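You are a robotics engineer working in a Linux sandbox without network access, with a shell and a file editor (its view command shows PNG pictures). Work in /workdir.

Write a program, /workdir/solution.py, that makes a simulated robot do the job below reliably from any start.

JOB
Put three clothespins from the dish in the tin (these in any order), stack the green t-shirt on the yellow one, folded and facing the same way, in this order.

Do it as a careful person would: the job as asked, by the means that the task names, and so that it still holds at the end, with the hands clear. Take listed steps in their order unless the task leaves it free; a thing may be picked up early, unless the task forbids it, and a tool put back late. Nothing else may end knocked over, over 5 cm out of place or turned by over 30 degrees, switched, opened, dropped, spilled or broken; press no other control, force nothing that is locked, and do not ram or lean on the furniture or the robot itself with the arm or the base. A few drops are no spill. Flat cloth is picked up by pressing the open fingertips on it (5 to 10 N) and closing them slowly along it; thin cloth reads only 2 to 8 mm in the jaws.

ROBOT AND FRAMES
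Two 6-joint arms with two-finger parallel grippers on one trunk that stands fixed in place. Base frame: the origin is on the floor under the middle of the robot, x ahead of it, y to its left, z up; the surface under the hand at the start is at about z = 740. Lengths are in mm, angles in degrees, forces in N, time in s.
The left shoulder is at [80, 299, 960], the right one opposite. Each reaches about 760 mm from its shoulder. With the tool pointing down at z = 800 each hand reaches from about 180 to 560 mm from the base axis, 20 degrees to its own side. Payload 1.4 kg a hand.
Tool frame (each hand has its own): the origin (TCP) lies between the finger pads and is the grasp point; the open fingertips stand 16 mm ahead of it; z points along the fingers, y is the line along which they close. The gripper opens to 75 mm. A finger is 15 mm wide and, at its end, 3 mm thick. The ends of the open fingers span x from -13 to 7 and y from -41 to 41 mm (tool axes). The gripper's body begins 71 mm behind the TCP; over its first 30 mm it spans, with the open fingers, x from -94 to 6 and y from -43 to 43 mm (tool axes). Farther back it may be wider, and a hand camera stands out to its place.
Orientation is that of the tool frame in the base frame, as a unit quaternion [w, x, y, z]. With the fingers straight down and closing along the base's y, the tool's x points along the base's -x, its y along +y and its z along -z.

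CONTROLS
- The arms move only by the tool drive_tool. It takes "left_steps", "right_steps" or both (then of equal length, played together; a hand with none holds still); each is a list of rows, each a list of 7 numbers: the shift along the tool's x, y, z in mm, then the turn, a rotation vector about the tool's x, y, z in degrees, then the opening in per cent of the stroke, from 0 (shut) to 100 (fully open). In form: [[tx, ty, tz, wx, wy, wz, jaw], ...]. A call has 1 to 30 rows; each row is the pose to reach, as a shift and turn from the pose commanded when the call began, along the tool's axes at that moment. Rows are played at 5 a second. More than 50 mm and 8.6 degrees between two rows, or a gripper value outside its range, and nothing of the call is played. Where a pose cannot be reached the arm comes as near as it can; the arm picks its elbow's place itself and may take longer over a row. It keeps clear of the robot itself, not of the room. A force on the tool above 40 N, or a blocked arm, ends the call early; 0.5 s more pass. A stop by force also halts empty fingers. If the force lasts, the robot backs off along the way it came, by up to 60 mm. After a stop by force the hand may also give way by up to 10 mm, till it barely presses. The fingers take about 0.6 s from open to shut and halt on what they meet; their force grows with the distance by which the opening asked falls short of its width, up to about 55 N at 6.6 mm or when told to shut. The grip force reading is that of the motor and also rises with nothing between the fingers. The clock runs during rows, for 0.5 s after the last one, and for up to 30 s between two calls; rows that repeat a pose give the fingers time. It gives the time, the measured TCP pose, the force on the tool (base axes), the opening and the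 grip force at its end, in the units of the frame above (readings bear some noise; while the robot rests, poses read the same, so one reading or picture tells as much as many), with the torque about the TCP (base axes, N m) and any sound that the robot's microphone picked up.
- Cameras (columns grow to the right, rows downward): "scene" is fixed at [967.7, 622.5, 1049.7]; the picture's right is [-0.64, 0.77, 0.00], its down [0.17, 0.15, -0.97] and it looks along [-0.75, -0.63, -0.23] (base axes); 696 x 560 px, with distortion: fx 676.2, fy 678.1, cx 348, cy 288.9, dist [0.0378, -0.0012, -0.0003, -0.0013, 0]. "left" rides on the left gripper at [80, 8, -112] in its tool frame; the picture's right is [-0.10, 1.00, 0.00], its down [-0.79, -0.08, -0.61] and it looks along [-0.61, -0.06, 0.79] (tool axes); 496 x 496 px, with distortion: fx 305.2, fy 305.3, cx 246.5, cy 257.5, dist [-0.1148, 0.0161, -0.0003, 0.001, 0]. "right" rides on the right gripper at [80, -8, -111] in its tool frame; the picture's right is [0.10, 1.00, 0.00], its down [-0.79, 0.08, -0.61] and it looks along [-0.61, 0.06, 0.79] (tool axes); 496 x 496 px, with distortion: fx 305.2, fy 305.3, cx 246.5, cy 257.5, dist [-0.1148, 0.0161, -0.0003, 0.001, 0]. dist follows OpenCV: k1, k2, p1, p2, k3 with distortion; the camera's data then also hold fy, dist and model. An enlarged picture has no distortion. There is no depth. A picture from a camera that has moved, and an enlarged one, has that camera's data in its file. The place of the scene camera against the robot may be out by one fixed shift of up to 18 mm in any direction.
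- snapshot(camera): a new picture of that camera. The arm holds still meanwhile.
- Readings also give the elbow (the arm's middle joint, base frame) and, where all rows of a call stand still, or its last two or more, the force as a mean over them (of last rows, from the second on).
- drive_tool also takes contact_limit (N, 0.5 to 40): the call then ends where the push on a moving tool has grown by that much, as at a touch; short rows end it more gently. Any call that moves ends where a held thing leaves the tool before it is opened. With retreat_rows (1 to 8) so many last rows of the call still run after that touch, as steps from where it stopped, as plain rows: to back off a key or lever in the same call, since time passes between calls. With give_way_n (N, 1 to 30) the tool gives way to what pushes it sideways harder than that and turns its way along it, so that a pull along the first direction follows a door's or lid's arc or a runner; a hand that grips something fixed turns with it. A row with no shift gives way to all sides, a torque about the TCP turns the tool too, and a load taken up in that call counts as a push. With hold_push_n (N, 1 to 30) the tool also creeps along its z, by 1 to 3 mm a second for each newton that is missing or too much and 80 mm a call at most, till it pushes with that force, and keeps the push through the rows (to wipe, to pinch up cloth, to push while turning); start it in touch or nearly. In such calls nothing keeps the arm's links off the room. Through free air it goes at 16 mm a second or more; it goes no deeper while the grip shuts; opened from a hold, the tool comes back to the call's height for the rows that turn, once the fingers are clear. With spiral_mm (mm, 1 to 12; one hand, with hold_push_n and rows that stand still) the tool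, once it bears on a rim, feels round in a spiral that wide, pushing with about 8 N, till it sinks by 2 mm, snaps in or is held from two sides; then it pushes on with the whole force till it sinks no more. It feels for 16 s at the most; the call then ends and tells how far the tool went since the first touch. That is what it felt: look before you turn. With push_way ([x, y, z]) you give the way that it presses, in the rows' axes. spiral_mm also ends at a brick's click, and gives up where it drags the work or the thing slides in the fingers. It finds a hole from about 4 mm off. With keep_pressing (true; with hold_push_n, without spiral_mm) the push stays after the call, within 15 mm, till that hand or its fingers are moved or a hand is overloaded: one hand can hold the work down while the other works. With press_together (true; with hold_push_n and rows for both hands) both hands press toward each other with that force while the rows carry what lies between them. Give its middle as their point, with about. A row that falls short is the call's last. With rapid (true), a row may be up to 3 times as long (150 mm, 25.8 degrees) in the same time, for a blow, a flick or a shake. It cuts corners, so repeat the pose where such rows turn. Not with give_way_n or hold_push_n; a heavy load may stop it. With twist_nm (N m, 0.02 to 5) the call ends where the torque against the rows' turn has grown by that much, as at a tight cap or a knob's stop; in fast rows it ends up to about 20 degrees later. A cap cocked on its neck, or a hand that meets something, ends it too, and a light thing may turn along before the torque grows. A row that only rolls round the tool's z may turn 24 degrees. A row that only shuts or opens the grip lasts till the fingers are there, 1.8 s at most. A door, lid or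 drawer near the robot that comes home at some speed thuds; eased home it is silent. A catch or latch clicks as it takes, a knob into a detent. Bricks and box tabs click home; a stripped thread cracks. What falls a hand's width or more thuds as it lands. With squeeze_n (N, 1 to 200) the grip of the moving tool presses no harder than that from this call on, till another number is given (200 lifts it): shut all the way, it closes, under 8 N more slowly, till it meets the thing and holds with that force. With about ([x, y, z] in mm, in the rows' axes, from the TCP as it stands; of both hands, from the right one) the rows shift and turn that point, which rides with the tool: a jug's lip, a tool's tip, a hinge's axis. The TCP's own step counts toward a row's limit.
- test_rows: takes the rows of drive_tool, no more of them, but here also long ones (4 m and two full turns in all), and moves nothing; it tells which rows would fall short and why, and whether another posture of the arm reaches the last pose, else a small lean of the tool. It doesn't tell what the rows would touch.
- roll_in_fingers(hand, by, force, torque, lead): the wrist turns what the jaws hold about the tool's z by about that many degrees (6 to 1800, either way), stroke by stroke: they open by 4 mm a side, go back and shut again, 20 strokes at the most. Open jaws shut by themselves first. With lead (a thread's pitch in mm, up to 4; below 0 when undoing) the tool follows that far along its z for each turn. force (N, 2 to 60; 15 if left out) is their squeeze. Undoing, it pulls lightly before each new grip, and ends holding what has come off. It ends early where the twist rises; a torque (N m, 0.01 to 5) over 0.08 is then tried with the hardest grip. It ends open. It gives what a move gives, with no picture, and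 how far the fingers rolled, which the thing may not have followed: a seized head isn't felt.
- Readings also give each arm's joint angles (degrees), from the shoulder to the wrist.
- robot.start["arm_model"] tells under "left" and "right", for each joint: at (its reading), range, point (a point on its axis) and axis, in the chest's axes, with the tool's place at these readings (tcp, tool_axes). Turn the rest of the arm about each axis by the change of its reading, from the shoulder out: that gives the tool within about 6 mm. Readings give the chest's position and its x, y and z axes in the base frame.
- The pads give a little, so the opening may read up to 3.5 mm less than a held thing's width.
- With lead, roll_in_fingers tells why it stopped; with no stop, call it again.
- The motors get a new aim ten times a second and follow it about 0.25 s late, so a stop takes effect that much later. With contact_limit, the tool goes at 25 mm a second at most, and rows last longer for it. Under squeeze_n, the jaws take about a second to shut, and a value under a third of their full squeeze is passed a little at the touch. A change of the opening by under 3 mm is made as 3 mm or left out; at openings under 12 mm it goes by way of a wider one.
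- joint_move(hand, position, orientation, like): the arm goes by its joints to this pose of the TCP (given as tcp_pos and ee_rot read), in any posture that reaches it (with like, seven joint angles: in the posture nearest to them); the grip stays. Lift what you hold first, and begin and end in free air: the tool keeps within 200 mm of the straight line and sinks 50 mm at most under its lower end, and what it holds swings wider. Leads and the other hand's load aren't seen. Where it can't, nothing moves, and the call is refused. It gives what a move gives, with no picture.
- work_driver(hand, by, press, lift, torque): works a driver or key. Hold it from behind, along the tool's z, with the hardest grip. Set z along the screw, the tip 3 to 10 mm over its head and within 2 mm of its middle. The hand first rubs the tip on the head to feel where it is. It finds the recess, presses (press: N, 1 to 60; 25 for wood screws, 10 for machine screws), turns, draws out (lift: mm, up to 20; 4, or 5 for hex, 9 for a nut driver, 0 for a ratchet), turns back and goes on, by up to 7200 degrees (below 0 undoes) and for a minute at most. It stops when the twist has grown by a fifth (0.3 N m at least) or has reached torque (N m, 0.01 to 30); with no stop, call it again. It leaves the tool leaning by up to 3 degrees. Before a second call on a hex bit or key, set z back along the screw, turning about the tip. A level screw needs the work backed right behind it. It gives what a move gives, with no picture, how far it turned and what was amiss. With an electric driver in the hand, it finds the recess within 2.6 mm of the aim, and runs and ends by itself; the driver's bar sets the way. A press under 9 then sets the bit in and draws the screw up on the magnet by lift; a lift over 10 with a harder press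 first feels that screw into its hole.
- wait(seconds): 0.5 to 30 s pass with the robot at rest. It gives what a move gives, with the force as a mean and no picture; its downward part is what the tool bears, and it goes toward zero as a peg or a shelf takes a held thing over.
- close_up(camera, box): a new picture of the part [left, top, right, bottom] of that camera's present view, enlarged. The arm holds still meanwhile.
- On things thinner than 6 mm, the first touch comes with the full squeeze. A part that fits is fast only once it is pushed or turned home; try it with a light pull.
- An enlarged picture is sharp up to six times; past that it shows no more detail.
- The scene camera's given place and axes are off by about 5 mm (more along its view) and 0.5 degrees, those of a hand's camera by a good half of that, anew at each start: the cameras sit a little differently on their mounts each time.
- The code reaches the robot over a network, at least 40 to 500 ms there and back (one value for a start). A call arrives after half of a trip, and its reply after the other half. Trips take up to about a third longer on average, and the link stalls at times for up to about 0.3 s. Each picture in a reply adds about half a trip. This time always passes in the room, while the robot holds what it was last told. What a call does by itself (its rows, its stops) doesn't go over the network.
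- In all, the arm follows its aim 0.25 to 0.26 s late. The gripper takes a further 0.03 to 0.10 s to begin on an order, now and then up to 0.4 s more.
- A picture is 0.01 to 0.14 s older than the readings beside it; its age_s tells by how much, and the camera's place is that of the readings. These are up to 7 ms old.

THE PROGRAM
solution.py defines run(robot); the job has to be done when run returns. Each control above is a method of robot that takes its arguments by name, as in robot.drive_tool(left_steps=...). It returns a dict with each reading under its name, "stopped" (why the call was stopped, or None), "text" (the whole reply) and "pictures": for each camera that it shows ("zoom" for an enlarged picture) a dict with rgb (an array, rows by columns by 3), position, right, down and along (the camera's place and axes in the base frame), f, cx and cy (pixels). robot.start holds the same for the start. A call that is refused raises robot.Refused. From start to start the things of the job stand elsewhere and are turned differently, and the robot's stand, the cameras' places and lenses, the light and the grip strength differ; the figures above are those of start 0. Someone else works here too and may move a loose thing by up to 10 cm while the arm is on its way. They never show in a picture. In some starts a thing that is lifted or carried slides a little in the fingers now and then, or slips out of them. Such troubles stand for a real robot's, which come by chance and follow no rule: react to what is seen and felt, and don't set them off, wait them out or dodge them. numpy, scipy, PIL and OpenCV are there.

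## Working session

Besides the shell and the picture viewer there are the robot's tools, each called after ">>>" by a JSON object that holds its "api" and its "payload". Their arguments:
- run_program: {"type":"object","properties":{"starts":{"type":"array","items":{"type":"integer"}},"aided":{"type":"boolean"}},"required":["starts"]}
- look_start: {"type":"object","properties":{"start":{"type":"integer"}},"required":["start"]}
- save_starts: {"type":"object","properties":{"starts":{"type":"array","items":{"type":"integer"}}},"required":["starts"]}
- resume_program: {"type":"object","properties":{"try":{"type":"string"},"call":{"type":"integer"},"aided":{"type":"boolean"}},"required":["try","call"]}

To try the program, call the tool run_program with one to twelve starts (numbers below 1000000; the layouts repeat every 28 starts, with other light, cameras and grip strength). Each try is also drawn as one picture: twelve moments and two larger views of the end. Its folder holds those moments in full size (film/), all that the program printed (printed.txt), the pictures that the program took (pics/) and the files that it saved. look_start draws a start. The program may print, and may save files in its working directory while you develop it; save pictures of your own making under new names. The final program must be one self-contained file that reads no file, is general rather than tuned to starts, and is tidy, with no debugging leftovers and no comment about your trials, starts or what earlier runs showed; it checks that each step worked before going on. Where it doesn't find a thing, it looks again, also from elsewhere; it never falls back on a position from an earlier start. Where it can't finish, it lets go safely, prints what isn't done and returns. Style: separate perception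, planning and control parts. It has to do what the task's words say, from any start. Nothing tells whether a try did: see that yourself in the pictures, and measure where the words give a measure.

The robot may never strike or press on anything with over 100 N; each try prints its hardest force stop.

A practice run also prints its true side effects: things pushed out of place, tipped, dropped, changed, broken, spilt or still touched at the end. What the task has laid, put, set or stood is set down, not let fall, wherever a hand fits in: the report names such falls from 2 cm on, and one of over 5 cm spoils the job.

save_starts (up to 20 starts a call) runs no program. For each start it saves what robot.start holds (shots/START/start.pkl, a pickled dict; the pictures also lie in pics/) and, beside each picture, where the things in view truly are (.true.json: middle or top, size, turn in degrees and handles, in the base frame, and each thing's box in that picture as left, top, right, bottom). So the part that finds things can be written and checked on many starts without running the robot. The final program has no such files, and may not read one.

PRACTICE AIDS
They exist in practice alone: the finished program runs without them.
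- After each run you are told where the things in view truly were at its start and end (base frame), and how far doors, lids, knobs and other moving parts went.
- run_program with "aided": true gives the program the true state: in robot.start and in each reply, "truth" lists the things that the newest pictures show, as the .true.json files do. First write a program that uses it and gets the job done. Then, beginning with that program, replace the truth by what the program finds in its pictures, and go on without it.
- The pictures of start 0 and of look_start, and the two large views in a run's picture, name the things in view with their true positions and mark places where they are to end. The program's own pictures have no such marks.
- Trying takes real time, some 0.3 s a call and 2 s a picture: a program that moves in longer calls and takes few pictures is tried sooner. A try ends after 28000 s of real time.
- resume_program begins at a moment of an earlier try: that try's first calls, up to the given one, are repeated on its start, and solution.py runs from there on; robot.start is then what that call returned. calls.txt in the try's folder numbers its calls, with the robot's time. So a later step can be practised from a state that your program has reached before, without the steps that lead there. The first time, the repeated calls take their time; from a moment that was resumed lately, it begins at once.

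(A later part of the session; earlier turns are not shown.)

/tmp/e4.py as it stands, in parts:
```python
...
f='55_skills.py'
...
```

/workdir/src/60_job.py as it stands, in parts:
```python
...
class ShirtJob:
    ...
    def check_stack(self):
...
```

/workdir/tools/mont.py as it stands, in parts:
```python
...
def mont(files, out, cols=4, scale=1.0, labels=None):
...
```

>>> {"api": "run_program", "payload": {"starts": [0,1,2,3,4,5,9,10,12,15,23,25], "aided": true}}

```text
start 0: the program ran to its end; ended at 430 s after 267 calls; force stops 0; side effects: none; picture: runs/023_start0/film.png
truly, at the start (base frame, mm): clothespin middle [500.0, 284.0, 752.0], turned -91.0 degrees; wash tin top [382.0, 228.0, 744.0], turned -84.0 degrees; clothespin middle [552.0, 283.0, 752.0], turned -91.0 degrees; clothespin middle [604.0, 283.0, 752.0], turned -91.0 degrees; green t-shirt middle [490.0, -33.0, 775.0], its own corners (two of the hem, then the upper outer ends) [[483.0, -77.0, 741.0], [463.0, -27.0, 742.0], [481.0, 82.0, 741.0], [548.0, -73.0, 741.0]], the middle of its top edge [491.0, -4.0, 796.0], 18% lying open; tin middle [382.0, 228.0, 762.0], turned -84.0 degrees; dish middle [552.0, 283.0, 744.0], turned -91.0 degrees
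truly, at the end (base frame, mm): clothespin middle [380.0, 257.0, 752.0], turned 7.0 degrees; clothespin middle [384.0, 203.0, 752.0], turned 7.0 degrees; clothespin middle [389.0, 230.0, 752.0], turned 6.0 degrees; green t-shirt middle [425.0, -401.0, 794.0], its own corners (two of the hem, then the upper outer ends) [[462.0, -307.0, 786.0], [512.0, -434.0, 793.0], [469.0, -475.0, 792.0], [475.0, -344.0, 784.0]], the middle of its top edge [544.0, -420.0, 783.0], 32% lying open; folded yellow t-shirt middle [452.0, -390.0, 771.0], turned -82.0 degrees; folded blue t-shirt middle [452.0, -382.0, 750.0], turned -85.0 degrees; tin middle [382.0, 228.0, 762.0], turned -84.0 degrees; dish middle [552.0, 284.0, 744.0], turned -91.0 degrees
[260] stack [1.7 0.3] [196.6 225.1] 0.88 [-54.8 -27.8]

start 1: the program ran to its end; ended at 640 s after 396 calls; force stops 0; side effects: wash tee is still touched; picture: runs/023_start1/film.png
truly, at the start (base frame, mm): clothespin middle [612.0, 227.0, 752.0], turned -111.0 degrees; wash tin top [368.0, 233.0, 744.0], turned -76.0 degrees; clothespin middle [563.0, 245.0, 752.0], turned -111.0 degrees; clothespin middle [515.0, 264.0, 752.0], turned -111.0 degrees; green t-shirt middle [487.0, -29.0, 772.0], its own corners (two of the hem, then the upper outer ends) [[566.0, -25.0, 741.0], [494.0, -34.0, 741.0], [438.0, 69.0, 741.0], [542.0, -106.0, 741.0]], the middle of its top edge [403.0, -7.0, 745.0], 21% lying open; tin middle [368.0, 233.0, 762.0], turned -76.0 degrees; dish middle [563.0, 245.0, 744.0], turned -111.0 degrees; folded yellow t-shirt middle [429.0, -352.0, 771.0], turned -85.0 degrees; folded blue t-shirt middle [430.0, -346.0, 750.0], turned -88.0 degrees
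truly, at the end (base frame, mm): clothespin middle [365.0, 263.0, 752.0], turned -162.0 degrees; wash tin top [379.0, 238.0, 744.0], turned -71.0 degrees; clothespin middle [383.0, 203.0, 752.0], turned -164.0 degrees; clothespin middle [371.0, 234.0, 752.0], turned 18.0 degrees; green t-shirt middle [473.0, 21.0, 1077.0], its own corners (two of the hem, then the upper outer ends) [[524.0, 64.0, 1017.0], [480.0, -45.0, 852.0], [480.0, 58.0, 873.0], [478.0, 23.0, 1348.0]], the middle of its top edge [477.0, 73.0, 1102.0], 14% lying open; folded yellow t-shirt middle [429.0, -352.0, 771.0], turned -85.0 degrees; folded blue t-shirt middle [430.0, -346.0, 750.0], turned -88.0 degrees; tin middle [379.0, 238.0, 762.0], turned -71.0 degrees
[166] Trying again: the t-shirt slipped out of a hand.
[377] Trying again: the t-shirt slipped out of a hand.
ns)
                    ~~~~~~~~~~~~~~~~~~~~~^^^^^^^^^^^^^^^^^^^^
  File "solution.py", line 1764, in call
    if s.last['time_s'] - s.start['time_s'] > CAP[0]: raise RuntimeError('time cap')
                                                      ^^^^^^^^^^^^^^^^^^^^^^^^^^^^^^
RuntimeError: time cap

start 2: the program ran to its end; ended at 643 s after 340 calls; force stops 2, the hardest at 42 N; side effects: wash tee is still touched; picture: runs/023_start2/film.png
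truly, at the start (base frame, mm): clothespin middle [611.0, 236.0, 752.0], turned -110.0 degrees; wash tin top [376.0, 273.0, 744.0], turned -86.0 degrees; clothespin middle [562.0, 254.0, 752.0], turned -110.0 degrees; clothespin middle [513.0, 271.0, 752.0], turned -110.0 degrees; green t-shirt middle [493.0, -11.0, 772.0], its own corners (two of the hem, then the upper outer ends) [[414.0, -16.0, 741.0], [486.0, -7.0, 741.0], [542.0, -109.0, 741.0], [438.0, 66.0, 741.0]], the middle of its top edge [577.0, -33.0, 745.0], 20% lying open; tin middle [376.0, 273.0, 762.0], turned -86.0 degrees; dish middle [562.0, 254.0, 744.0], turned -110.0 degrees; folded yellow t-shirt middle [442.0, -362.0, 771.0], turned -90.0 degrees; folded blue t-shirt middle [441.0, -359.0, 750.0], turned -92.0 degrees
truly, at the end (base frame, mm): clothespin middle [421.0, 171.0, 748.0], turned -14.0 degrees; wash tin top [378.0, 281.0, 744.0], turned -86.0 degrees; clothespin middle [405.0, 200.0, 748.0], turned -171.0 degrees; clothespin middle [378.0, 313.0, 752.0], turned 4.0 degrees; green t-shirt middle [362.0, -7.0, 752.0], its own corners (two of the hem, then the upper outer ends) [[507.0, 164.0, 753.0], [557.0, -144.0, 742.0], [302.0, -227.0, 759.0], [333.0, 149.0, 769.0]], the middle of its top edge [344.0, 1.0, 745.0], 57% lying open; tin middle [378.0, 281.0, 762.0], turned -86.0 degrees; folded blue t-shirt middle [441.0, -359.0, 750.0], turned -92.0 degrees; folded yellow t-shirt middle [442.0, -362.0, 771.0], turned -90.0 degrees; dish middle [582.0, 247.0, 744.0], turned -110.0 degrees
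[35] Trying again: a move was stopped: stopped in row 18 (left hand): the force on the tool passed its limit at 42 N (the readings are from after the stop); the commanded pose is now the measured one.
[49] Trying again: a move was stopped: stopped in row 4 (left hand): the force on the tool passed its limit at 42 N (the readings are from after the stop); the commanded pose is now the measured one.
[55] Trying again: a clothespin is not where it was.
[84] Trying again: a clothespin is not where it was.
[95] Trying again: a clothespin is not where it was.
[106] Trying again: a clothespin is not where it was.
[118] Trying again: a clothespin is not where it was.
[129] Trying again: a clothespin is not where it was.
[140] Trying again: a clothespin is not where it was.
[152] Trying again: a clothespin is not where it was.
[163] Trying again: a clothespin is not where it was.
[170] Not done: not all three clothespins are seen in the tin.
ns)
                    ~~~~~~~~~~~~~~~~~~~~~^^^^^^^^^^^^^^^^^^^^
  File "solution.py", line 1764, in call
    if s.last['time_s'] - s.start['time_s'] > CAP[0]: raise RuntimeError('time cap')
                                                      ^^^^^^^^^^^^^^^^^^^^^^^^^^^^^^
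RuntimeError: time cap

start 3: the program ran to its end; ended at 596 s after 386 calls; force stops 0; side effects: none; picture: runs/023_start3/film.png
truly, at the start (base frame, mm): clothespin middle [616.0, 262.0, 752.0], turned -79.0 degrees; wash tin top [367.0, 273.0, 744.0], turned -93.0 degrees; clothespin middle [565.0, 252.0, 752.0], turned -79.0 degrees; clothespin middle [514.0, 243.0, 752.0], turned -79.0 degrees; green t-shirt middle [490.0, -33.0, 775.0], its own corners (two of the hem, then the upper outer ends) [[483.0, -77.0, 741.0], [463.0, -27.0, 742.0], [481.0, 82.0, 741.0], [548.0, -73.0, 741.0]], the middle of its top edge [491.0, -4.0, 796.0], 18% lying open; tin middle [367.0, 273.0, 762.0], turned -93.0 degrees; dish middle [565.0, 252.0, 744.0], turned -79.0 degrees
truly, at the end (base frame, mm): clothespin middle [361.0, 243.0, 752.0], turned -4.0 degrees; wash tin top [367.0, 273.0, 744.0], turned -93.0 degrees; clothespin middle [374.0, 297.0, 752.0], turned 0.0 degrees; clothespin middle [363.0, 272.0, 752.0], turned 178.0 degrees; green t-shirt middle [418.0, -388.0, 794.0], its own corners (two of the hem, then the upper outer ends) [[433.0, -275.0, 742.0], [458.0, -458.0, 787.0], [449.0, -447.0, 792.0], [465.0, -365.0, 786.0]], the middle of its top edge [559.0, -388.0, 783.0], 35% lying open; folded yellow t-shirt middle [447.0, -391.0, 771.0], turned -85.0 degrees; tin middle [367.0, 273.0, 762.0], turned -93.0 degrees; folded blue t-shirt middle [448.0, -387.0, 750.0], turned -87.0 degrees; dish middle [566.0, 253.0, 744.0], turned -79.0 degrees
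[376] stack [4.4 8.9] [225.  212.1] 0.84 [-38.3   6.6]

start 4: the program ran to its end; ended at 558 s after 356 calls; force stops 0; side effects: none; picture: runs/023_start4/film.png
truly, at the start (base frame, mm): clothespin middle [522.0, 283.0, 752.0], turned -120.0 degrees; wash tin top [384.0, 256.0, 744.0], turned -96.0 degrees; clothespin middle [567.0, 257.0, 752.0], turned -120.0 degrees; clothespin middle [612.0, 231.0, 752.0], turned -120.0 degrees; green t-shirt middle [490.0, -83.0, 775.0], its own corners (two of the hem, then the upper outer ends) [[483.0, -127.0, 741.0], [463.0, -77.0, 742.0], [481.0, 32.0, 741.0], [548.0, -123.0, 741.0]], the middle of its top edge [491.0, -54.0, 796.0], 18% lying open; tin middle [384.0, 256.0, 762.0], turned -96.0 degrees
truly, at the end (base frame, mm): clothespin middle [377.0, 232.0, 752.0], turned 173.0 degrees; clothespin middle [383.0, 287.0, 752.0], turned -5.0 degrees; clothespin middle [380.0, 258.0, 752.0], turned -7.0 degrees; green t-shirt middle [426.0, -454.0, 795.0], its own corners (two of the hem, then the upper outer ends) [[448.0, -422.0, 788.0], [428.0, -503.0, 792.0], [502.0, -506.0, 783.0], [515.0, -444.0, 783.0]], the middle of its top edge [558.0, -463.0, 758.0], 33% lying open; folded yellow t-shirt middle [433.0, -450.0, 771.0], turned -86.0 degrees; folded blue t-shirt middle [434.0, -449.0, 750.0], turned -88.0 degrees; tin middle [384.0, 256.0, 762.0], turned -96.0 degrees; dish middle [584.0, 248.0, 744.0], turned -119.0 degrees
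[73] Trying again: a move was stopped: stopped in row 9 (right hand): the held thing left the tool; the commanded pose is now the measured one.
[346] stack [ 3.6 -2.3] [230.5 203.7] 0.9 [-6.9 -1.5]

start 5: the program ran to its end; ended at 616 s after 339 calls; force stops 0; side effects: none; picture: runs/023_start5/film.png
truly, at the start (base frame, mm): clothespin middle [508.0, 284.0, 752.0], turned -98.0 degrees; wash tin top [385.0, 227.0, 744.0], turned -98.0 degrees; clothespin middle [559.0, 277.0, 752.0], turned -98.0 degrees; clothespin middle [610.0, 269.0, 752.0], turned -98.0 degrees; green t-shirt middle [490.0, -33.0, 775.0], its own corners (two of the hem, then the upper outer ends) [[483.0, -77.0, 741.0], [463.0, -27.0, 742.0], [481.0, 82.0, 741.0], [548.0, -73.0, 741.0]], the middle of its top edge [491.0, -4.0, 796.0], 18% lying open; tin middle [385.0, 227.0, 762.0], turned -98.0 degrees; dish middle [559.0, 277.0, 744.0], turned -98.0 degrees
truly, at the end (base frame, mm): clothespin middle [380.0, 201.0, 752.0], turned 174.0 degrees; clothespin middle [382.0, 228.0, 752.0], turned 173.0 degrees; green t-shirt middle [404.0, -406.0, 797.0], its own corners (two of the hem, then the upper outer ends) [[443.0, -401.0, 793.0], [464.0, -462.0, 786.0], [468.0, -438.0, 783.0], [420.0, -411.0, 793.0]], the middle of its top edge [534.0, -406.0, 783.0], 30% lying open; folded yellow t-shirt middle [444.0, -412.0, 771.0], turned -98.0 degrees; folded blue t-shirt middle [442.0, -417.0, 750.0], turned -98.0 degrees; tin middle [385.0, 227.0, 762.0], turned -98.0 degrees; dish middle [573.0, 273.0, 744.0], turned -98.0 degrees
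[53] Trying again: the hand holds no clothespin.
[329] stack [-2.6 -2.1] [212.4 194.8] 0.88 [-53.1   2.1]

start 9: the program ran to its end; ended at 642 s after 313 calls; force stops 2, the hardest at 40 N; side effects: none; picture: runs/023_start9/film.png
truly, at the start (base frame, mm): clothespin middle [605.0, 306.0, 752.0], turned -118.0 degrees; wash tin top [380.0, 391.0, 744.0], turned -90.0 degrees; clothespin middle [559.0, 331.0, 752.0], turned -118.0 degrees; clothespin middle [513.0, 355.0, 752.0], turned -118.0 degrees; green t-shirt middle [490.0, 93.0, 775.0], its own corners (two of the hem, then the upper outer ends) [[497.0, 137.0, 741.0], [517.0, 87.0, 742.0], [499.0, -23.0, 741.0], [432.0, 133.0, 741.0]], the middle of its top edge [489.0, 64.0, 797.0], 18% lying open; folded yellow t-shirt middle [433.0, -295.0, 771.0], turned -89.0 degrees; folded blue t-shirt middle [432.0, -292.0, 750.0], turned -91.0 degrees; tin middle [380.0, 391.0, 762.0], turned -90.0 degrees; washing basket middle [728.0, -280.0, 790.0], turned -80.0 degrees; dish middle [559.0, 331.0, 744.0], turned -118.0 degrees
truly, at the end (base frame, mm): clothespin middle [377.0, 416.0, 752.0], turned -179.0 degrees; wash tin top [380.0, 391.0, 744.0], turned -90.0 degrees; clothespin middle [373.0, 362.0, 752.0], turned -179.0 degrees; clothespin middle [371.0, 390.0, 752.0], turned 180.0 degrees; green t-shirt middle [323.0, 88.0, 753.0], its own corners (two of the hem, then the upper outer ends) [[438.0, 261.0, 747.0], [483.0, -25.0, 742.0], [299.0, -155.0, 741.0], [274.0, 286.0, 741.0]], the middle of its top edge [321.0, 67.0, 746.0], 47% lying open; tin middle [380.0, 391.0, 762.0], turned -90.0 degrees; folded yellow t-shirt middle [433.0, -295.0, 771.0],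 turned -89.0 degrees; folded blue t-shirt middle [432.0, -292.0, 750.0], turned -91.0 degrees; dish middle [566.0, 326.0, 744.0], turned -118.0 degrees
[110] Trying again: a move was stopped: stopped in row 19 (right hand): the force on the tool passed its limit at 40 N (the readings are from after the stop); the commanded pose is now the measured one.
["pictures"][hand]
              ~~~~~~~~~~~~~~~~~~~^^^^^^^^^^^^^
  File "solution.py", line 1764, in call
    if s.last['time_s'] - s.start['time_s'] > CAP[0]: raise RuntimeError('time cap')
                                                      ^^^^^^^^^^^^^^^^^^^^^^^^^^^^^^
RuntimeError: time cap

start 10: the program ran to its end; ended at 437 s after 225 calls; force stops 0; side effects: none; picture: runs/023_start10/film.png
truly, at the start (base frame, mm): clothespin middle [566.0, 397.0, 752.0], turned -104.0 degrees; wash tin top [390.0, 404.0, 744.0], turned -93.0 degrees; clothespin middle [616.0, 384.0, 752.0], turned -104.0 degrees; clothespin middle [515.0, 409.0, 752.0], turned -104.0 degrees; green t-shirt middle [490.0, 93.0, 775.0], its own corners (two of the hem, then the upper outer ends) [[497.0, 137.0, 741.0], [517.0, 87.0, 742.0], [499.0, -23.0, 741.0], [432.0, 132.0, 741.0]], the middle of its top edge [489.0, 63.0, 797.0], 18% lying open; tin middle [390.0, 404.0, 762.0], turned -93.0 degrees; dish middle [566.0, 397.0, 744.0], turned -104.0 degrees; folded yellow t-shirt middle [444.0, -311.0, 771.0], turned -81.0 degrees; folded blue t-shirt middle [443.0, -302.0, 750.0], turned -83.0 degrees
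truly, at the end (base frame, mm): clothespin middle [388.0, 430.0, 752.0], turned -3.0 degrees; clothespin middle [388.0, 403.0, 752.0], turned -4.0 degrees; green t-shirt middle [402.0, -318.0, 797.0], its own corners (two of the hem, then the upper outer ends) [[433.0, -306.0, 794.0], [454.0, -336.0, 784.0], [452.0, -328.0, 786.0], [422.0, -246.0, 791.0]], the middle of its top edge [543.0, -306.0, 783.0], 31% lying open; tin middle [390.0, 404.0, 762.0], turned -93.0 degrees; folded yellow t-shirt middle [444.0, -311.0, 771.0], turned -81.0 degrees; folded blue t-shirt middle [443.0, -302.0, 750.0], turned -83.0 degrees; dish middle [567.0, 396.0, 744.0], turned -104.0 degrees
[218] stack [ 0.6 -2.7] [201.9 201.4] 0.86 [-51.7  -0.7]

start 12: the program ran to its end; ended at 557 s after 356 calls; force stops 1, the hardest at 40 N; side effects: none; picture: runs/023_start12/film.png
truly, at the start (base frame, mm): clothespin middle [560.0, 410.0, 752.0], turned -71.0 degrees; wash tin top [322.0, 383.0, 744.0], turned -69.0 degrees; clothespin middle [462.0, 376.0, 752.0], turned -71.0 degrees; clothespin middle [511.0, 393.0, 752.0], turned -71.0 degrees; green t-shirt middle [437.0, 121.0, 772.0], its own corners (two of the hem, then the upper outer ends) [[516.0, 125.0, 741.0], [444.0, 116.0, 741.0], [388.0, 219.0, 741.0], [492.0, 44.0, 741.0]], the middle of its top edge [353.0, 143.0, 745.0], 21% lying open; tin middle [322.0, 383.0, 762.0], turned -69.0 degrees; dish middle [511.0, 393.0, 744.0], turned -71.0 degrees; folded yellow t-shirt middle [376.0, -269.0, 771.0], turned -89.0 degrees; folded blue t-shirt middle [374.0, -266.0, 750.0], turned -92.0 degrees
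truly, at the end (base frame, mm): clothespin middle [312.0, 407.0, 752.0], turned 20.0 degrees; clothespin middle [319.0, 381.0, 752.0], turned 20.0 degrees; green t-shirt middle [326.0, -276.0, 796.0], its own corners (two of the hem, then the upper outer ends) [[410.0, -244.0, 789.0], [376.0, -342.0, 785.0], [342.0, -310.0, 797.0], [362.0, -231.0, 803.0]], the middle of its top edge [451.0, -277.0, 783.0], 29% lying open; tin middle [322.0, 383.0, 762.0], turned -69.0 degrees; folded yellow t-shirt middle [376.0, -269.0, 771.0], turned -89.0 degrees; folded blue t-shirt middle [374.0, -266.0, 750.0], turned -92.0 degrees; dish middle [514.0, 394.0, 744.0], turned -71.0 degrees
[129] Trying again: a move was stopped: stopped in row 19 (right hand): the force on the tool passed its limit at 40 N (the readings are from after the stop); the commanded pose is now the measured one.
[349] stack [-19.1  -3.9] [215.6 202.2] 0.88 [-65.1  -0.7]

start 15: the program ran to its end; ended at 398 s after 242 calls; force stops 0; side effects: none; picture: runs/023_start15/film.png
truly, at the start (base frame, mm): clothespin middle [620.0, 131.0, 752.0], turned -97.0 degrees; wash tin top [390.0, 161.0, 744.0], turned -95.0 degrees; clothespin middle [568.0, 137.0, 752.0], turned -97.0 degrees; clothespin middle [517.0, 143.0, 752.0], turned -97.0 degrees; green t-shirt middle [487.0, -129.0, 772.0], its own corners (two of the hem, then the upper outer ends) [[566.0, -125.0, 741.0], [494.0, -134.0, 741.0], [438.0, -31.0, 741.0], [542.0, -206.0, 741.0]], the middle of its top edge [403.0, -107.0, 745.0], 21% lying open; tin middle [390.0, 161.0, 762.0], turned -95.0 degrees; dish middle [568.0, 137.0, 744.0], turned -97.0 degrees
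truly, at the end (base frame, mm): clothespin middle [389.0, 185.0, 752.0], turned 172.0 degrees; green t-shirt middle [415.0, -493.0, 796.0], its own corners (two of the hem, then the upper outer ends) [[450.0, -409.0, 783.0], [486.0, -559.0, 789.0], [467.0, -464.0, 790.0], [461.0, -483.0, 799.0]], the middle of its top edge [545.0, -465.0, 783.0], 29% lying open; folded yellow t-shirt middle [446.0, -490.0, 771.0], turned -82.0 degrees; folded blue t-shirt middle [446.0, -488.0, 750.0], turned -84.0 degrees; tin middle [390.0, 161.0, 762.0], turned -95.0 degrees
[232] stack [1.5 3.1] [212.  194.4] 0.85 [-41.6   9. ]

start 23: the program ran to its end; ended at 541 s after 307 calls; force stops 0; side effects: none; picture: runs/023_start23/film.png
truly, at the start (base frame, mm): clothespin middle [465.0, 382.0, 752.0], turned -91.0 degrees; wash tin top [323.0, 449.0, 744.0], turned -93.0 degrees; clothespin middle [517.0, 381.0, 752.0], turned -91.0 degrees; clothespin middle [569.0, 380.0, 752.0], turned -91.0 degrees; green t-shirt middle [440.0, 143.0, 775.0], its own corners (two of the hem, then the upper outer ends) [[447.0, 187.0, 741.0], [467.0, 137.0, 742.0], [450.0, 27.0, 741.0], [382.0, 182.0, 741.0]], the middle of its top edge [439.0, 113.0, 797.0], 18% lying open; tin middle [323.0, 449.0, 762.0], turned -93.0 degrees; dish middle [517.0, 381.0, 744.0], turned -91.0 degrees; folded yellow t-shirt middle [400.0, -287.0, 771.0], turned -90.0 degrees; folded blue t-shirt middle [398.0, -285.0, 750.0], turned -93.0 degrees
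truly, at the end (base frame, mm): clothespin middle [320.0, 473.0, 752.0], turned 177.0 degrees; clothespin middle [332.0, 446.0, 752.0], turned -3.0 degrees; green t-shirt middle [363.0, -277.0, 796.0], its own corners (two of the hem, then the upper outer ends) [[438.0, -239.0, 791.0], [430.0, -313.0, 792.0], [416.0, -286.0, 797.0], [369.0, -233.0, 796.0]], the middle of its top edge [488.0, -269.0, 783.0], 30% lying open; tin middle [323.0, 449.0, 762.0], turned -93.0 degrees; folded yellow t-shirt middle [400.0, -287.0, 771.0], turned -90.0 degrees; folded blue t-shirt middle [398.0, -285.0, 750.0], turned -93.0 degrees; dish middle [526.0, 381.0, 744.0], turned -91.0 degrees
[300] stack [-13.1   1.5] [227.9 208. ] 0.83 [-59.6  21.4]

start 25: the program ran to its end; ended at 642 s after 419 calls; force stops 0; side effects: none; picture: runs/023_start25/film.png
truly, at the start (base frame, mm): clothespin middle [597.0, 246.0, 752.0], turned -97.0 degrees; wash tin top [384.0, 299.0, 744.0], turned -90.0 degrees; clothespin middle [545.0, 252.0, 752.0], turned -97.0 degrees; clothespin middle [493.0, 258.0, 752.0], turned -97.0 degrees; green t-shirt middle [487.0, -29.0, 772.0], its own corners (two of the hem, then the upper outer ends) [[566.0, -25.0, 741.0], [494.0, -34.0, 741.0], [438.0, 69.0, 741.0], [542.0, -106.0, 741.0]], the middle of its top edge [403.0, -7.0, 745.0], 21% lying open; tin middle [384.0, 299.0, 762.0], turned -90.0 degrees; dish middle [545.0, 252.0, 744.0], turned -97.0 degrees; folded yellow t-shirt middle [429.0, -360.0, 771.0], turned -89.0 degrees; folded blue t-shirt middle [427.0, -356.0, 750.0], turned -91.0 degrees
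truly, at the end (base frame, mm): clothespin middle [377.0, 272.0, 752.0], turned 179.0 degrees; clothespin middle [372.0, 326.0, 752.0], turned 178.0 degrees; clothespin middle [378.0, 299.0, 752.0], turned -179.0 degrees; green t-shirt middle [460.0, 10.0, 748.0], its own corners (two of the hem, then the upper outer ends) [[655.0, 25.0, 751.0], [662.0, -5.0, 762.0], [357.0, -186.0, 744.0], [404.0, 171.0, 741.0]], the middle of its top edge [265.0, 16.0, 741.0], 66% lying open; tin middle [384.0, 299.0, 762.0], turned -90.0 degrees; dish middle [545.0, 252.0, 744.0], turned -97.0 degrees; folded yellow t-shirt middle [429.0, -360.0, 771.0], turned -89.0 degrees; folded blue t-shirt middle [427.0, -356.0, 750.0], turned -91.0 degrees
["pictures"][hand]
              ~~~~~~~~~~~~~~~~~~~^^^^^^^^^^^^^
  File "solution.py", line 1764, in call
    if s.last['time_s'] - s.start['time_s'] > CAP[0]: raise RuntimeError('time cap')
                                                      ^^^^^^^^^^^^^^^^^^^^^^^^^^^^^^
RuntimeError: time cap
```

```bash
cd /workdir && cat tools/folds.py tools/seq.py tools/mont.py; ls runs/023_start0; mkdir -p /tmp/src_023 && cp src/* exp/dev.py /tmp/src_023/
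```

```text
"""folds.py out RUN...: strip, packet, hang, stack views"""
import sys,glob,cv2,re; sys.path.insert(0,'/workdir/tools'); from mont import mont
ims=[];L=[]
key=lambda f:int(re.search(r'(\d+)',f.split('/')[-1]).group(1))
for R in sys.argv[2:]:
    F=sorted(glob.glob(R+'/top*.jpg')+glob.glob(R+'/z*.jpg'),key=key)
    h=[i for i,f in enumerate(F) if 'fold_hem' in f]
    if not h: continue
    pick=lambda t:([f for f in F[h[-1]:] if t in f] or [None])[-1]
    for f in [F[h[-1]-1] if h[-1] else None,F[h[-1]],pick('_stack.') and [f for f in F[h[-1]:] if re.search(r'top\d+_stack',f)][0],pick('hang'),pick('pile0'),pick('pile1')]:
        im=cv2.imread(f) if f else cv2.imread(F[0])*0
        k=310/im.shape[0]; im=cv2.resize(im,None,fx=k,fy=k,interpolation=cv2.INTER_AREA); c=im.shape[1]//2
        ims.append(im[:,max(c-165,0):c+165]); L.append(R.split('start')[1]+' '+(f.split('/')[-1][:-4] if f else ''))
mont(ims,sys.argv[1],6,1.0,L)
"""seq.py out size RUN...: the looks of each try with the hold chosen"""
import sys,glob,cv2,re; sys.path.insert(0,'/workdir/tools'); from mont import mont
ims=[];L=[]; S=int(sys.argv[2])
key=lambda f:int(re.search(r'(\d+)',f.split('/')[-1]).group(1))
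for R in sys.argv[3:]:
    info={}; cur=None
    for l in open(R+'/log.txt'):
        w=l.split()
        if not w: continue
        if w[0]=='LOOK' and w[1]!='none': cur=int(w[1]); info[cur]='#'+w[4]
        elif cur and w[0]=='HOLD': info[cur]+=' '+w[1]
        elif cur and w[0]=='TAUT': info[cur]+=' '+w[1]
        elif cur and w[0]=='PRINT' and 'stack' not in l: info[cur]+=' !'
    for f in sorted(glob.glob(R+'/top*.jpg'),key=key):
        ims.append(cv2.resize(cv2.imread(f)[20:],(S,S*300//320),interpolation=cv2.INTER_AREA)); L.append(f"{R.split('start')[1]}/{key(f)} {info.get(key(f),'')}")
mont(ims,sys.argv[1],1980//S,1.0,L)
import sys, cv2, numpy as np
def mont(files, out, cols=4, scale=1.0, labels=None):
    ims=[cv2.imread(f) if isinstance(f,str) else f for f in files]
    h=max(i.shape[0] for i in ims); w=max(i.shape[1] for i in ims)
    h2,w2=int(h*scale),int(w*scale)
    rows=(len(ims)+cols-1)//cols
    M=np.zeros((rows*h2,cols*w2,3),np.uint8)
    for k,im in enumerate(ims):
        im=cv2.resize(im,(int(im.shape[1]*scale),int(im.shape[0]*scale)),interpolation=cv2.INTER_AREA)
        if im.ndim==2: im=cv2.cvtColor(im,cv2.COLOR_GRAY2BGR)
        lab=labels[k] if labels else (files[k][-28:] if isinstance(files[k],str) else str(k))
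        cv2.putText(im,str(lab),(3,14),0,0.45,(0,0,0),3);cv2.putText(im,str(lab),(3,14),0,0.45,(0,255,255),1)
        M[(k//cols)*h2:(k//cols)*h2+im.shape[0],(k%cols)*w2:(k%cols)*w2+im.shape[1]]=im
    cv2.imwrite(out,M)
if __name__=='__main__':
    mont(sys.argv[4:],sys.argv[1],int(sys.argv[2]),float(sys.argv[3]))
air02.jpg
air04.jpg
calls.txt
film
film.png
hov070.jpg
hov098.jpg
hov126.jpg
hov127.jpg
hov144.jpg
hov145.jpg
hov165.jpg
hov166.jpg
hov185.jpg
hov192.jpg
hov205.jpg
hov212.jpg
hov224.jpg
hov225.jpg
hov244.jpg
hov245.jpg
log.pkl
log.txt
pics
printed.txt
scene.pkl
solution.py
start.pkl
top01_do.jpg
top01_do.pkl
top03_do.jpg
top03_do.pkl
top05_do.jpg
top05_do.pkl
top06_do.jpg
top06_do.pkl
top07_do.jpg
top07_do.pkl
top08_do.jpg
top08_do.pkl
top09_fold_sides.jpg
top09_fold_sides.pkl
top10_fold_hem.jpg
top10_fold_hem.pkl
top11_stack.jpg
top11_stack.pkl
top13_check_stack.jpg
top13_check_stack.pkl
z12_hang.jpg
z14_pile0.jpg
z15_pile1.jpg
```

```bash
cd /workdir && python3 tools/folds.py v/a.jpg runs/023_start{0,3,4,5} && python3 tools/folds.py v/b.jpg runs/023_start{10,12,15,23}
```

```text
(no output)
```

View /workdir/v/a.jpg

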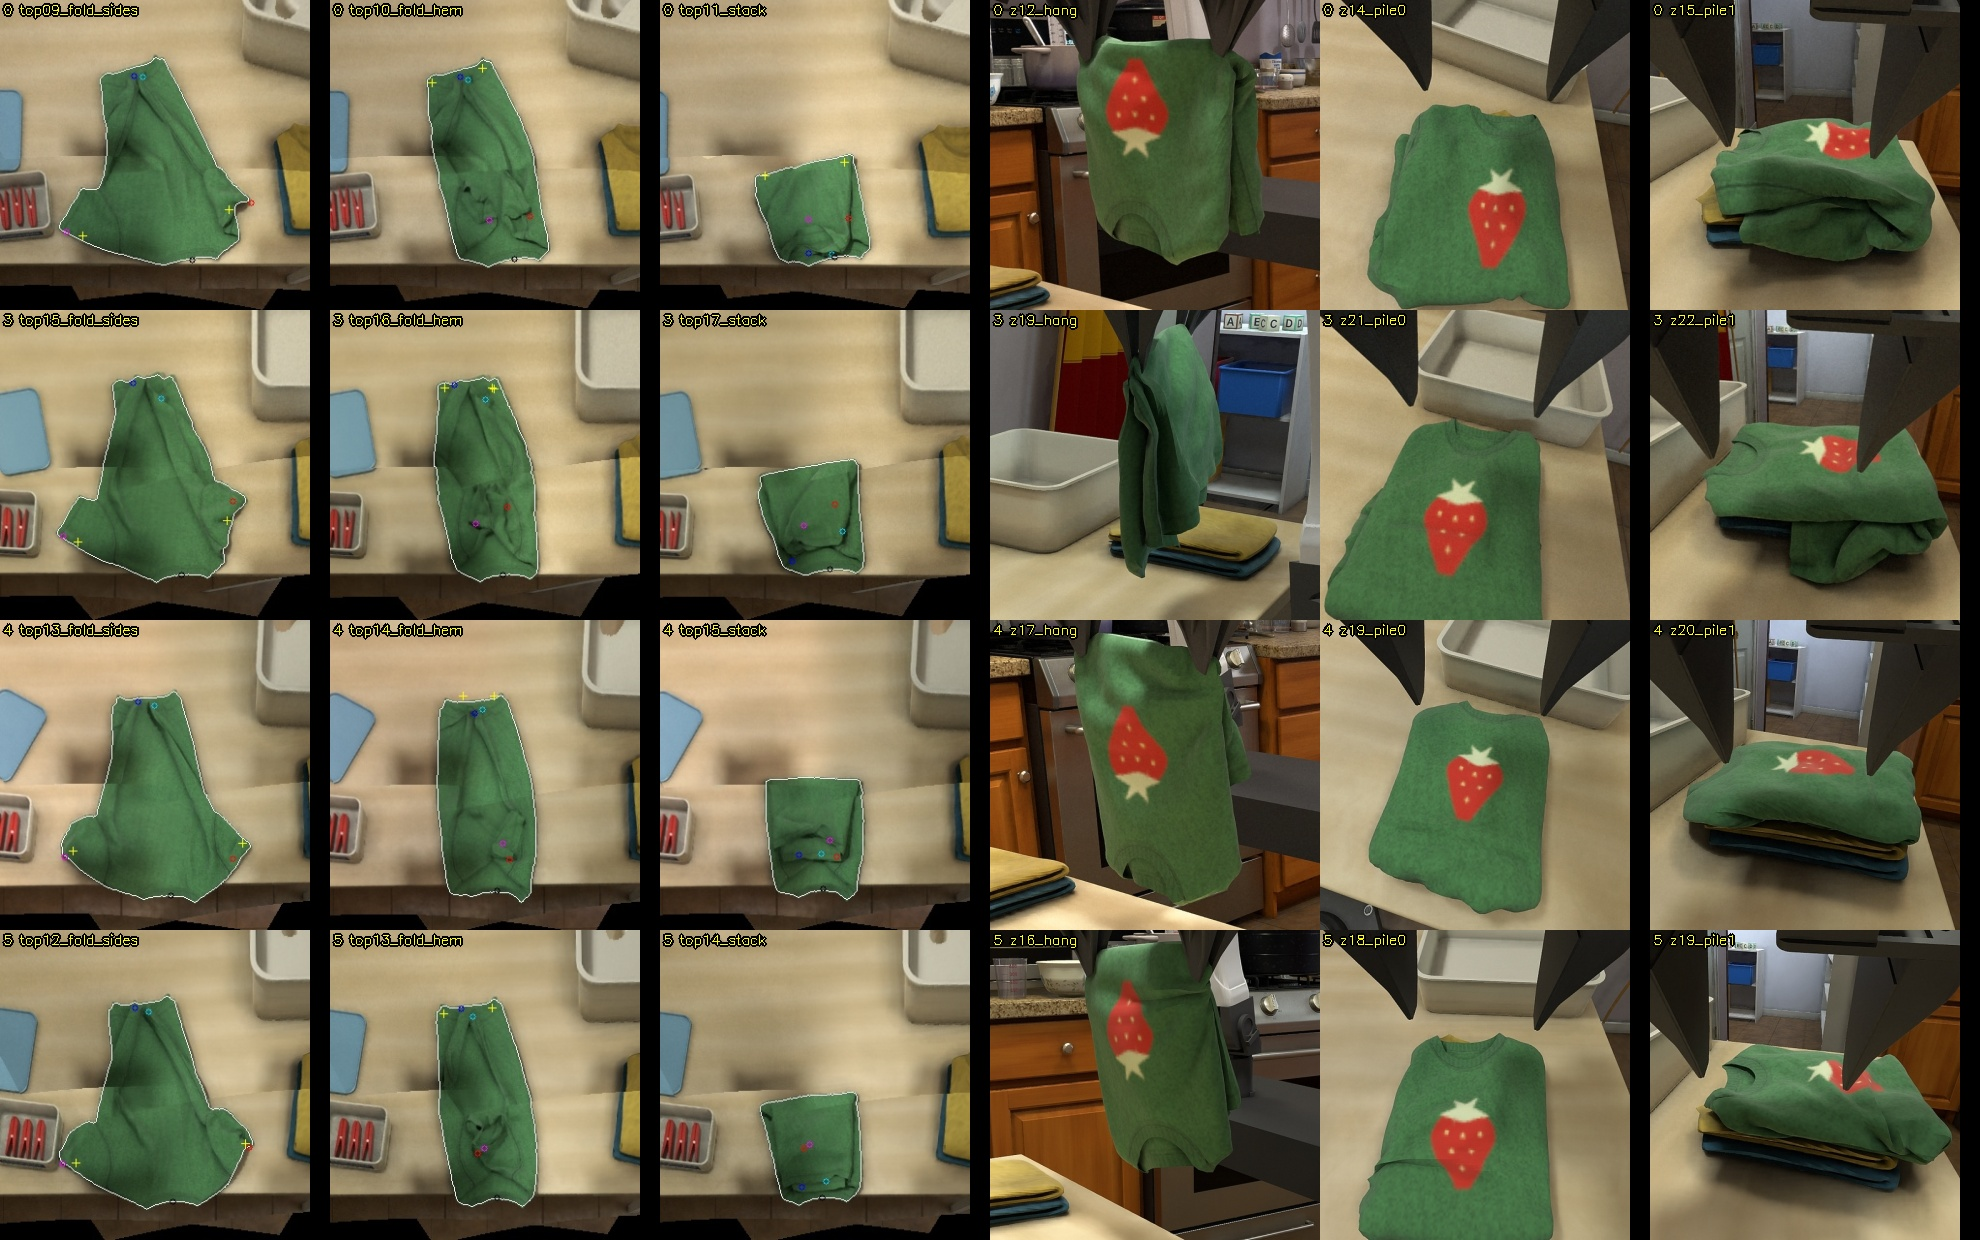

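View /workdir/v/b.jpg

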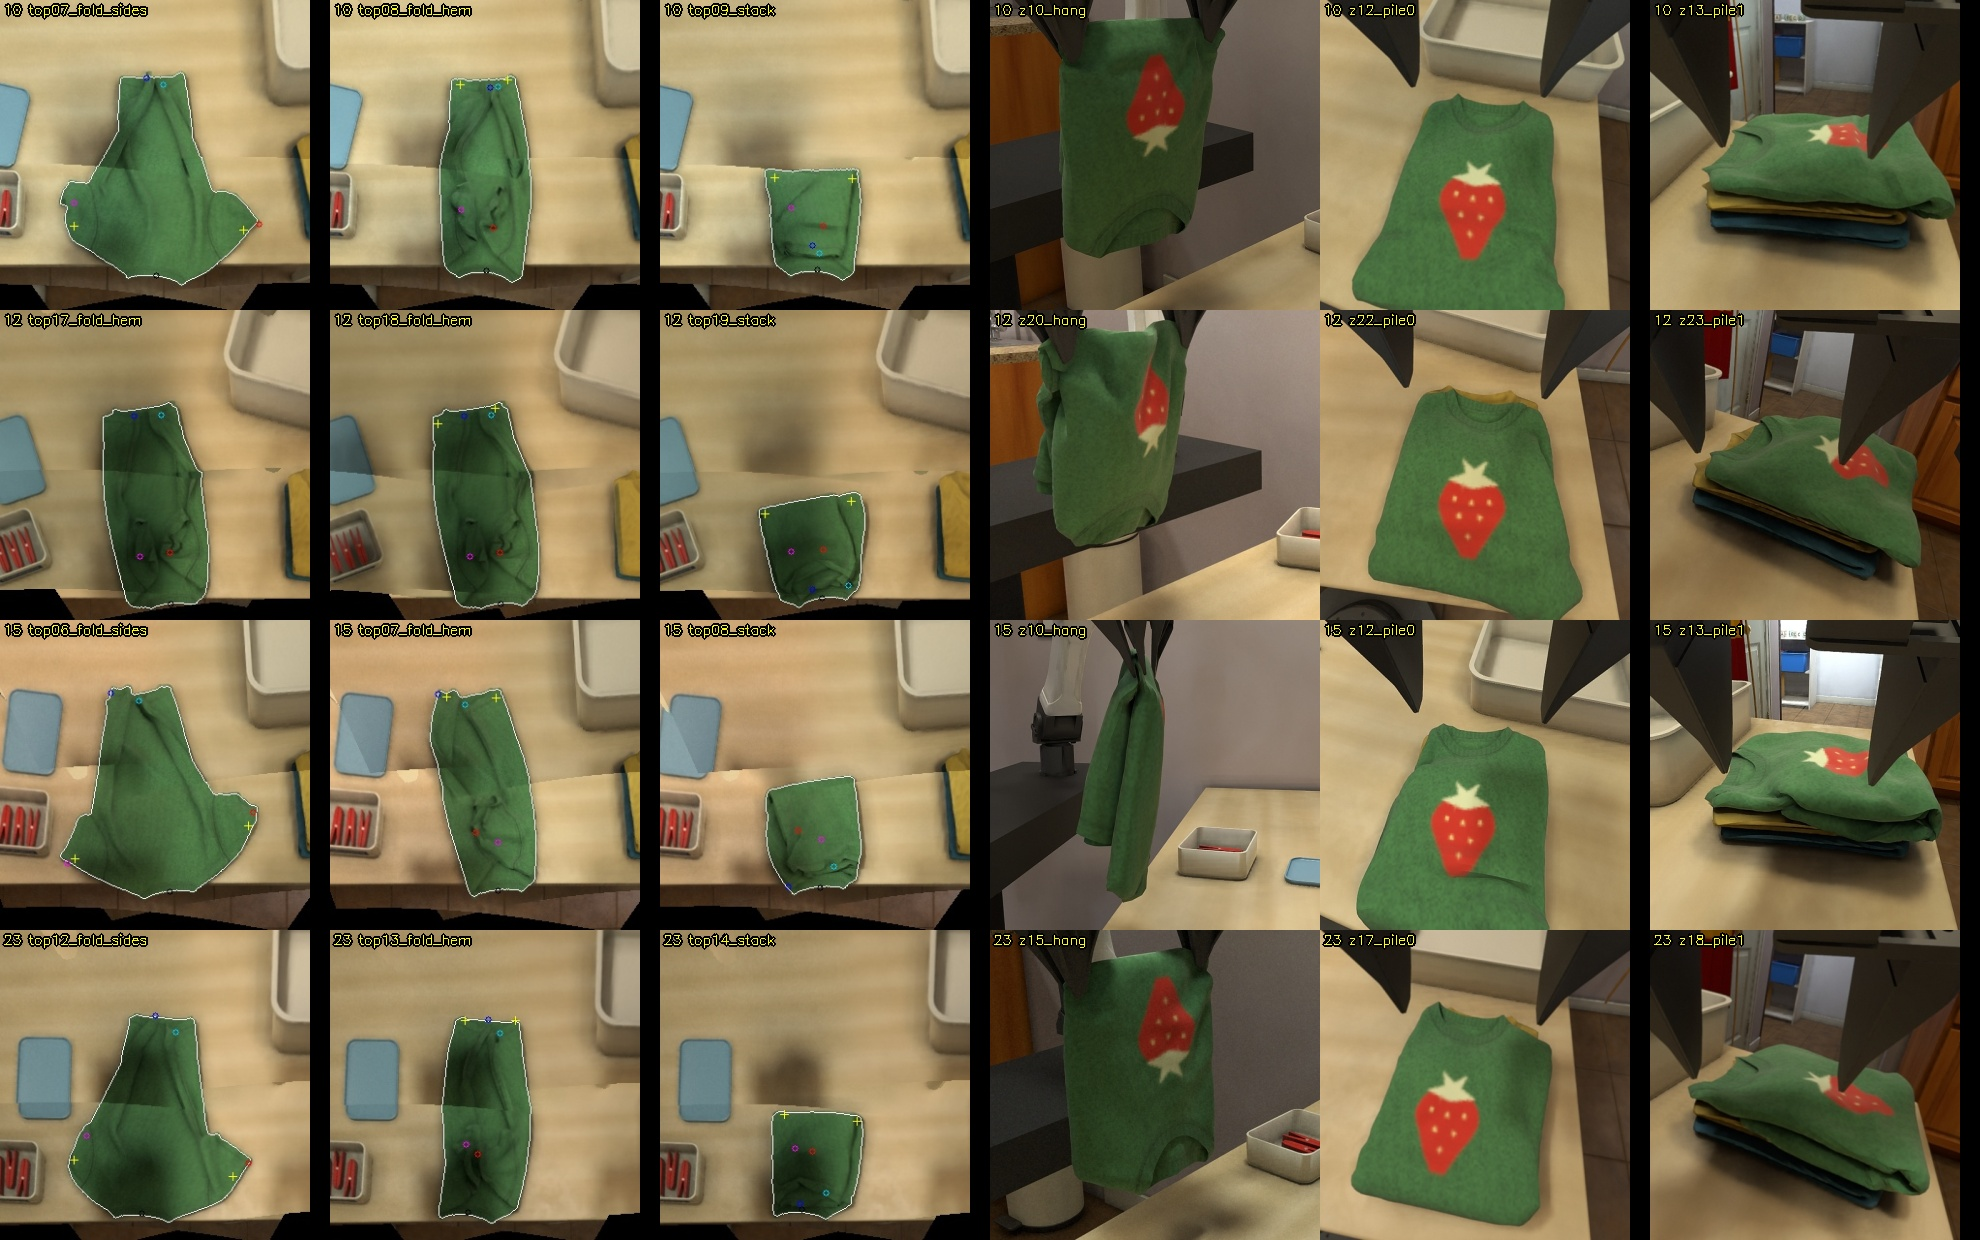

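```bash
cd /workdir && grep -h FINAL runs/023_start{0,4,5,10}/log.txt; python3 - <<'E'
import sys,glob; sys.path.insert(0,'tools'); from mont import mont
F=sorted(glob.glob('runs/023_*/top*check_stack.jpg')); mont(F,'v/a.jpg',4,1.5,[f.split('/')[1] for f in F])
E
```

```text
FINAL {'name': 'green t-shirt', 'centre': [425.0, -401.0, 794.0], 'corners': [[346.0, -507.0, 786.0], [562.0, -468.0, 773.0], [508.0, -290.0, 782.0], [329.0, -300.0, 776.0]], 'top_z': 822.0, 'own_corners': [[462.0, -307.0, 786.0], [512.0, -434.0, 793.0], [469.0, -475.0, 792.0], [475.0, -344.0, 784.0]], 'lies_open': 0.32, 'neck': [544.0, -420.0, 783.0]} {'name': 'folded yellow t-shirt', 'centre': [452.0, -390.0, 771.0], 'size': [189.0, 229.0, 21.0], 'yaw': -82.0, 'tilt': 0, 'foot_top_z': [761.0, 782.0]}
FINAL {'name': 'green t-shirt', 'centre': [419.0, -373.0, 795.0], 'corners': [[319.0, -464.0, 794.0], [556.0, -453.0, 775.0], [533.0, -279.0, 769.0], [314.0, -288.0, 795.0]], 'top_z': 824.0, 'own_corners': [[440.0, -341.0, 788.0], [422.0, -421.0, 792.0], [495.0, -424.0, 783.0], [508.0, -362.0, 783.0]], 'lies_open': 0.32, 'neck': [551.0, -380.0, 759.0]} {'name': 'folded yellow t-shirt', 'centre': [426.0, -368.0, 771.0], 'size': [189.0, 229.0, 21.0], 'yaw': -86.0, 'tilt': 0, 'foot_top_z': [761.0, 782.0]}
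FINAL {'name': 'green t-shirt', 'centre': [409.0, -335.0, 797.0], 'corners': [[519.0, -442.0, 790.0], [547.0, -281.0, 787.0], [322.0, -244.0, 814.0], [322.0, -420.0, 804.0]], 'top_z': 820.0, 'own_corners': [[449.0, -329.0, 793.0], [472.0, -389.0, 786.0], [475.0, -365.0, 783.0], [426.0, -340.0, 793.0]], 'lies_open': 0.3, 'neck': [539.0, -330.0, 783.0]} {'name': 'folded yellow t-shirt', 'centre': [450.0, -340.0, 771.0], 'size': [189.0, 229.0, 21.0], 'yaw': -95.0, 'tilt': 0, 'foot_top_z': [761.0, 782.0]}
FINAL {'name': 'green t-shirt', 'centre': [402.0, -318.0, 797.0], 'corners': [[332.0, -419.0, 809.0], [546.0, -396.0, 785.0], [518.0, -222.0, 788.0], [295.0, -240.0, 794.0]], 'top_z': 823.0, 'own_corners': [[433.0, -306.0, 794.0], [454.0, -336.0, 784.0], [452.0, -328.0, 786.0], [422.0, -246.0, 791.0]], 'lies_open': 0.31, 'neck': [543.0, -306.0, 783.0]} {'name': 'folded yellow t-shirt', 'centre': [444.0, -311.0, 771.0], 'size': [189.0, 229.0, 21.0], 'yaw': -81.0, 'tilt': 0, 'foot_top_z': [761.0, 782.0]}
```

View /workdir/v/a.jpg

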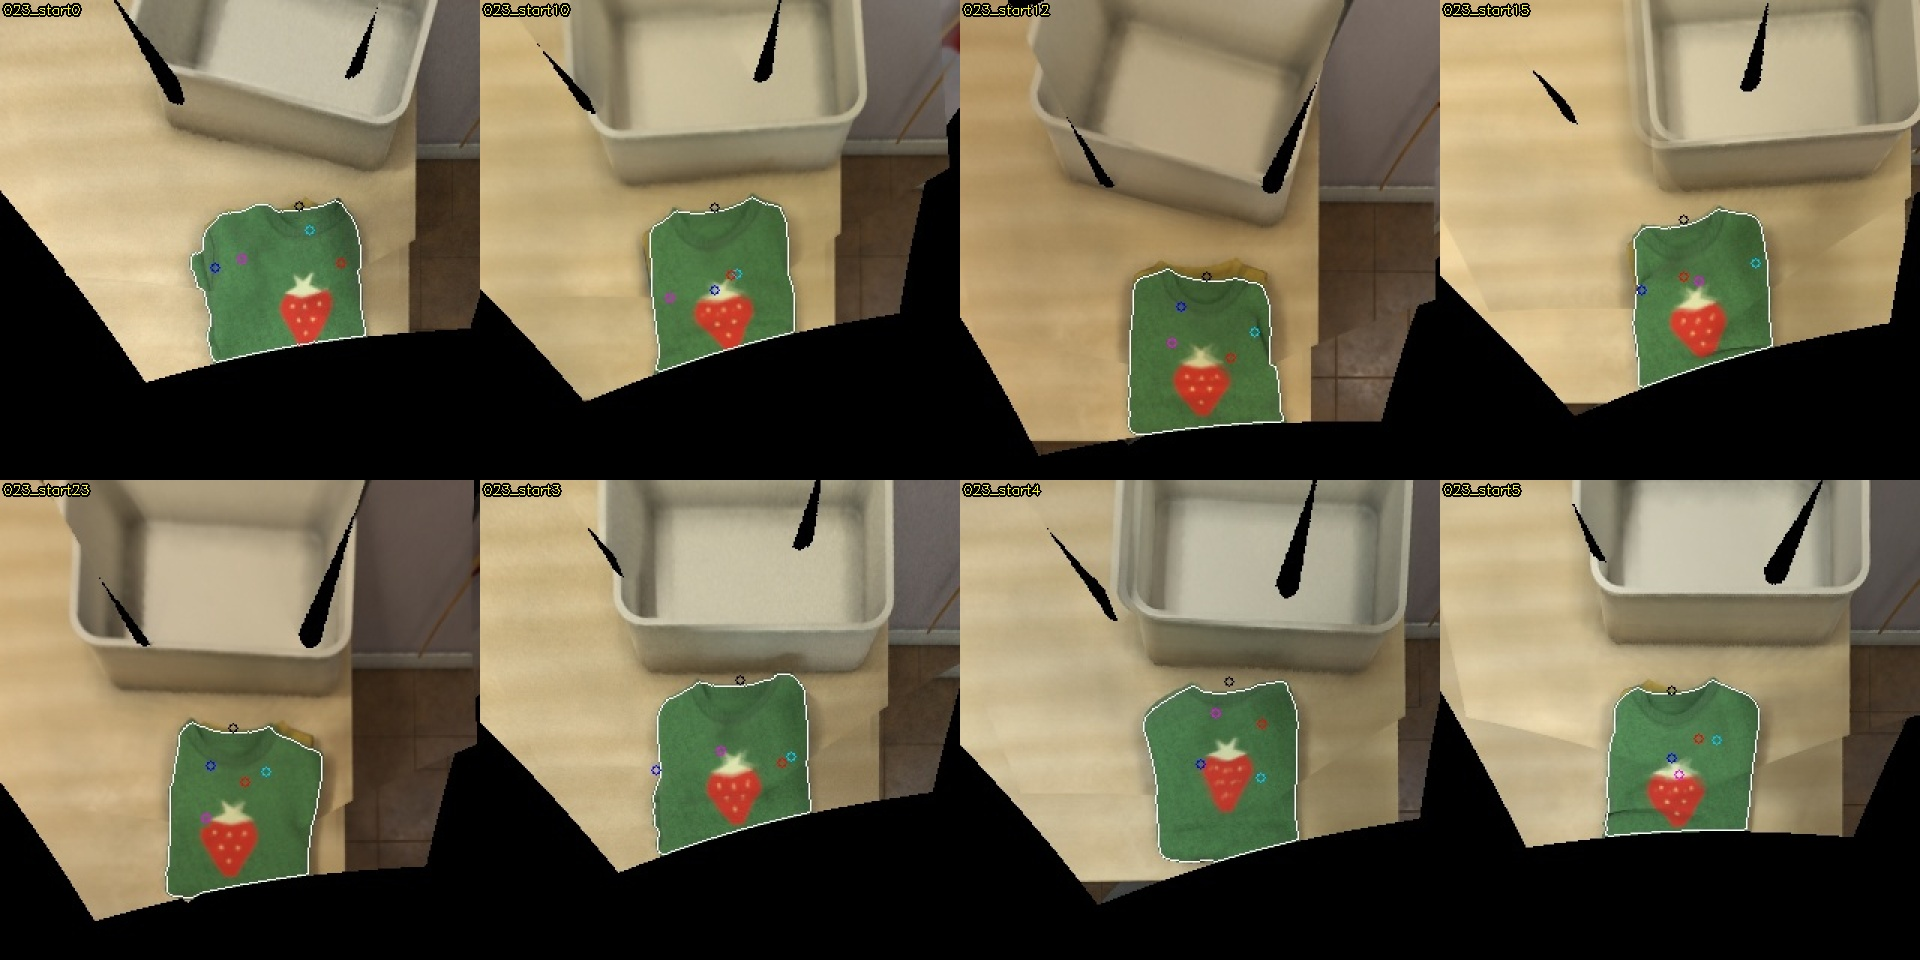

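```bash
cd /workdir && python3 tools/seq.py v/a.jpg 198 runs/023_start{1,9,25,2} && python3 tools/seq.py v/b.jpg 198 runs/023_start{0,3,4,5,12,23}
```

```text
(no output)
```

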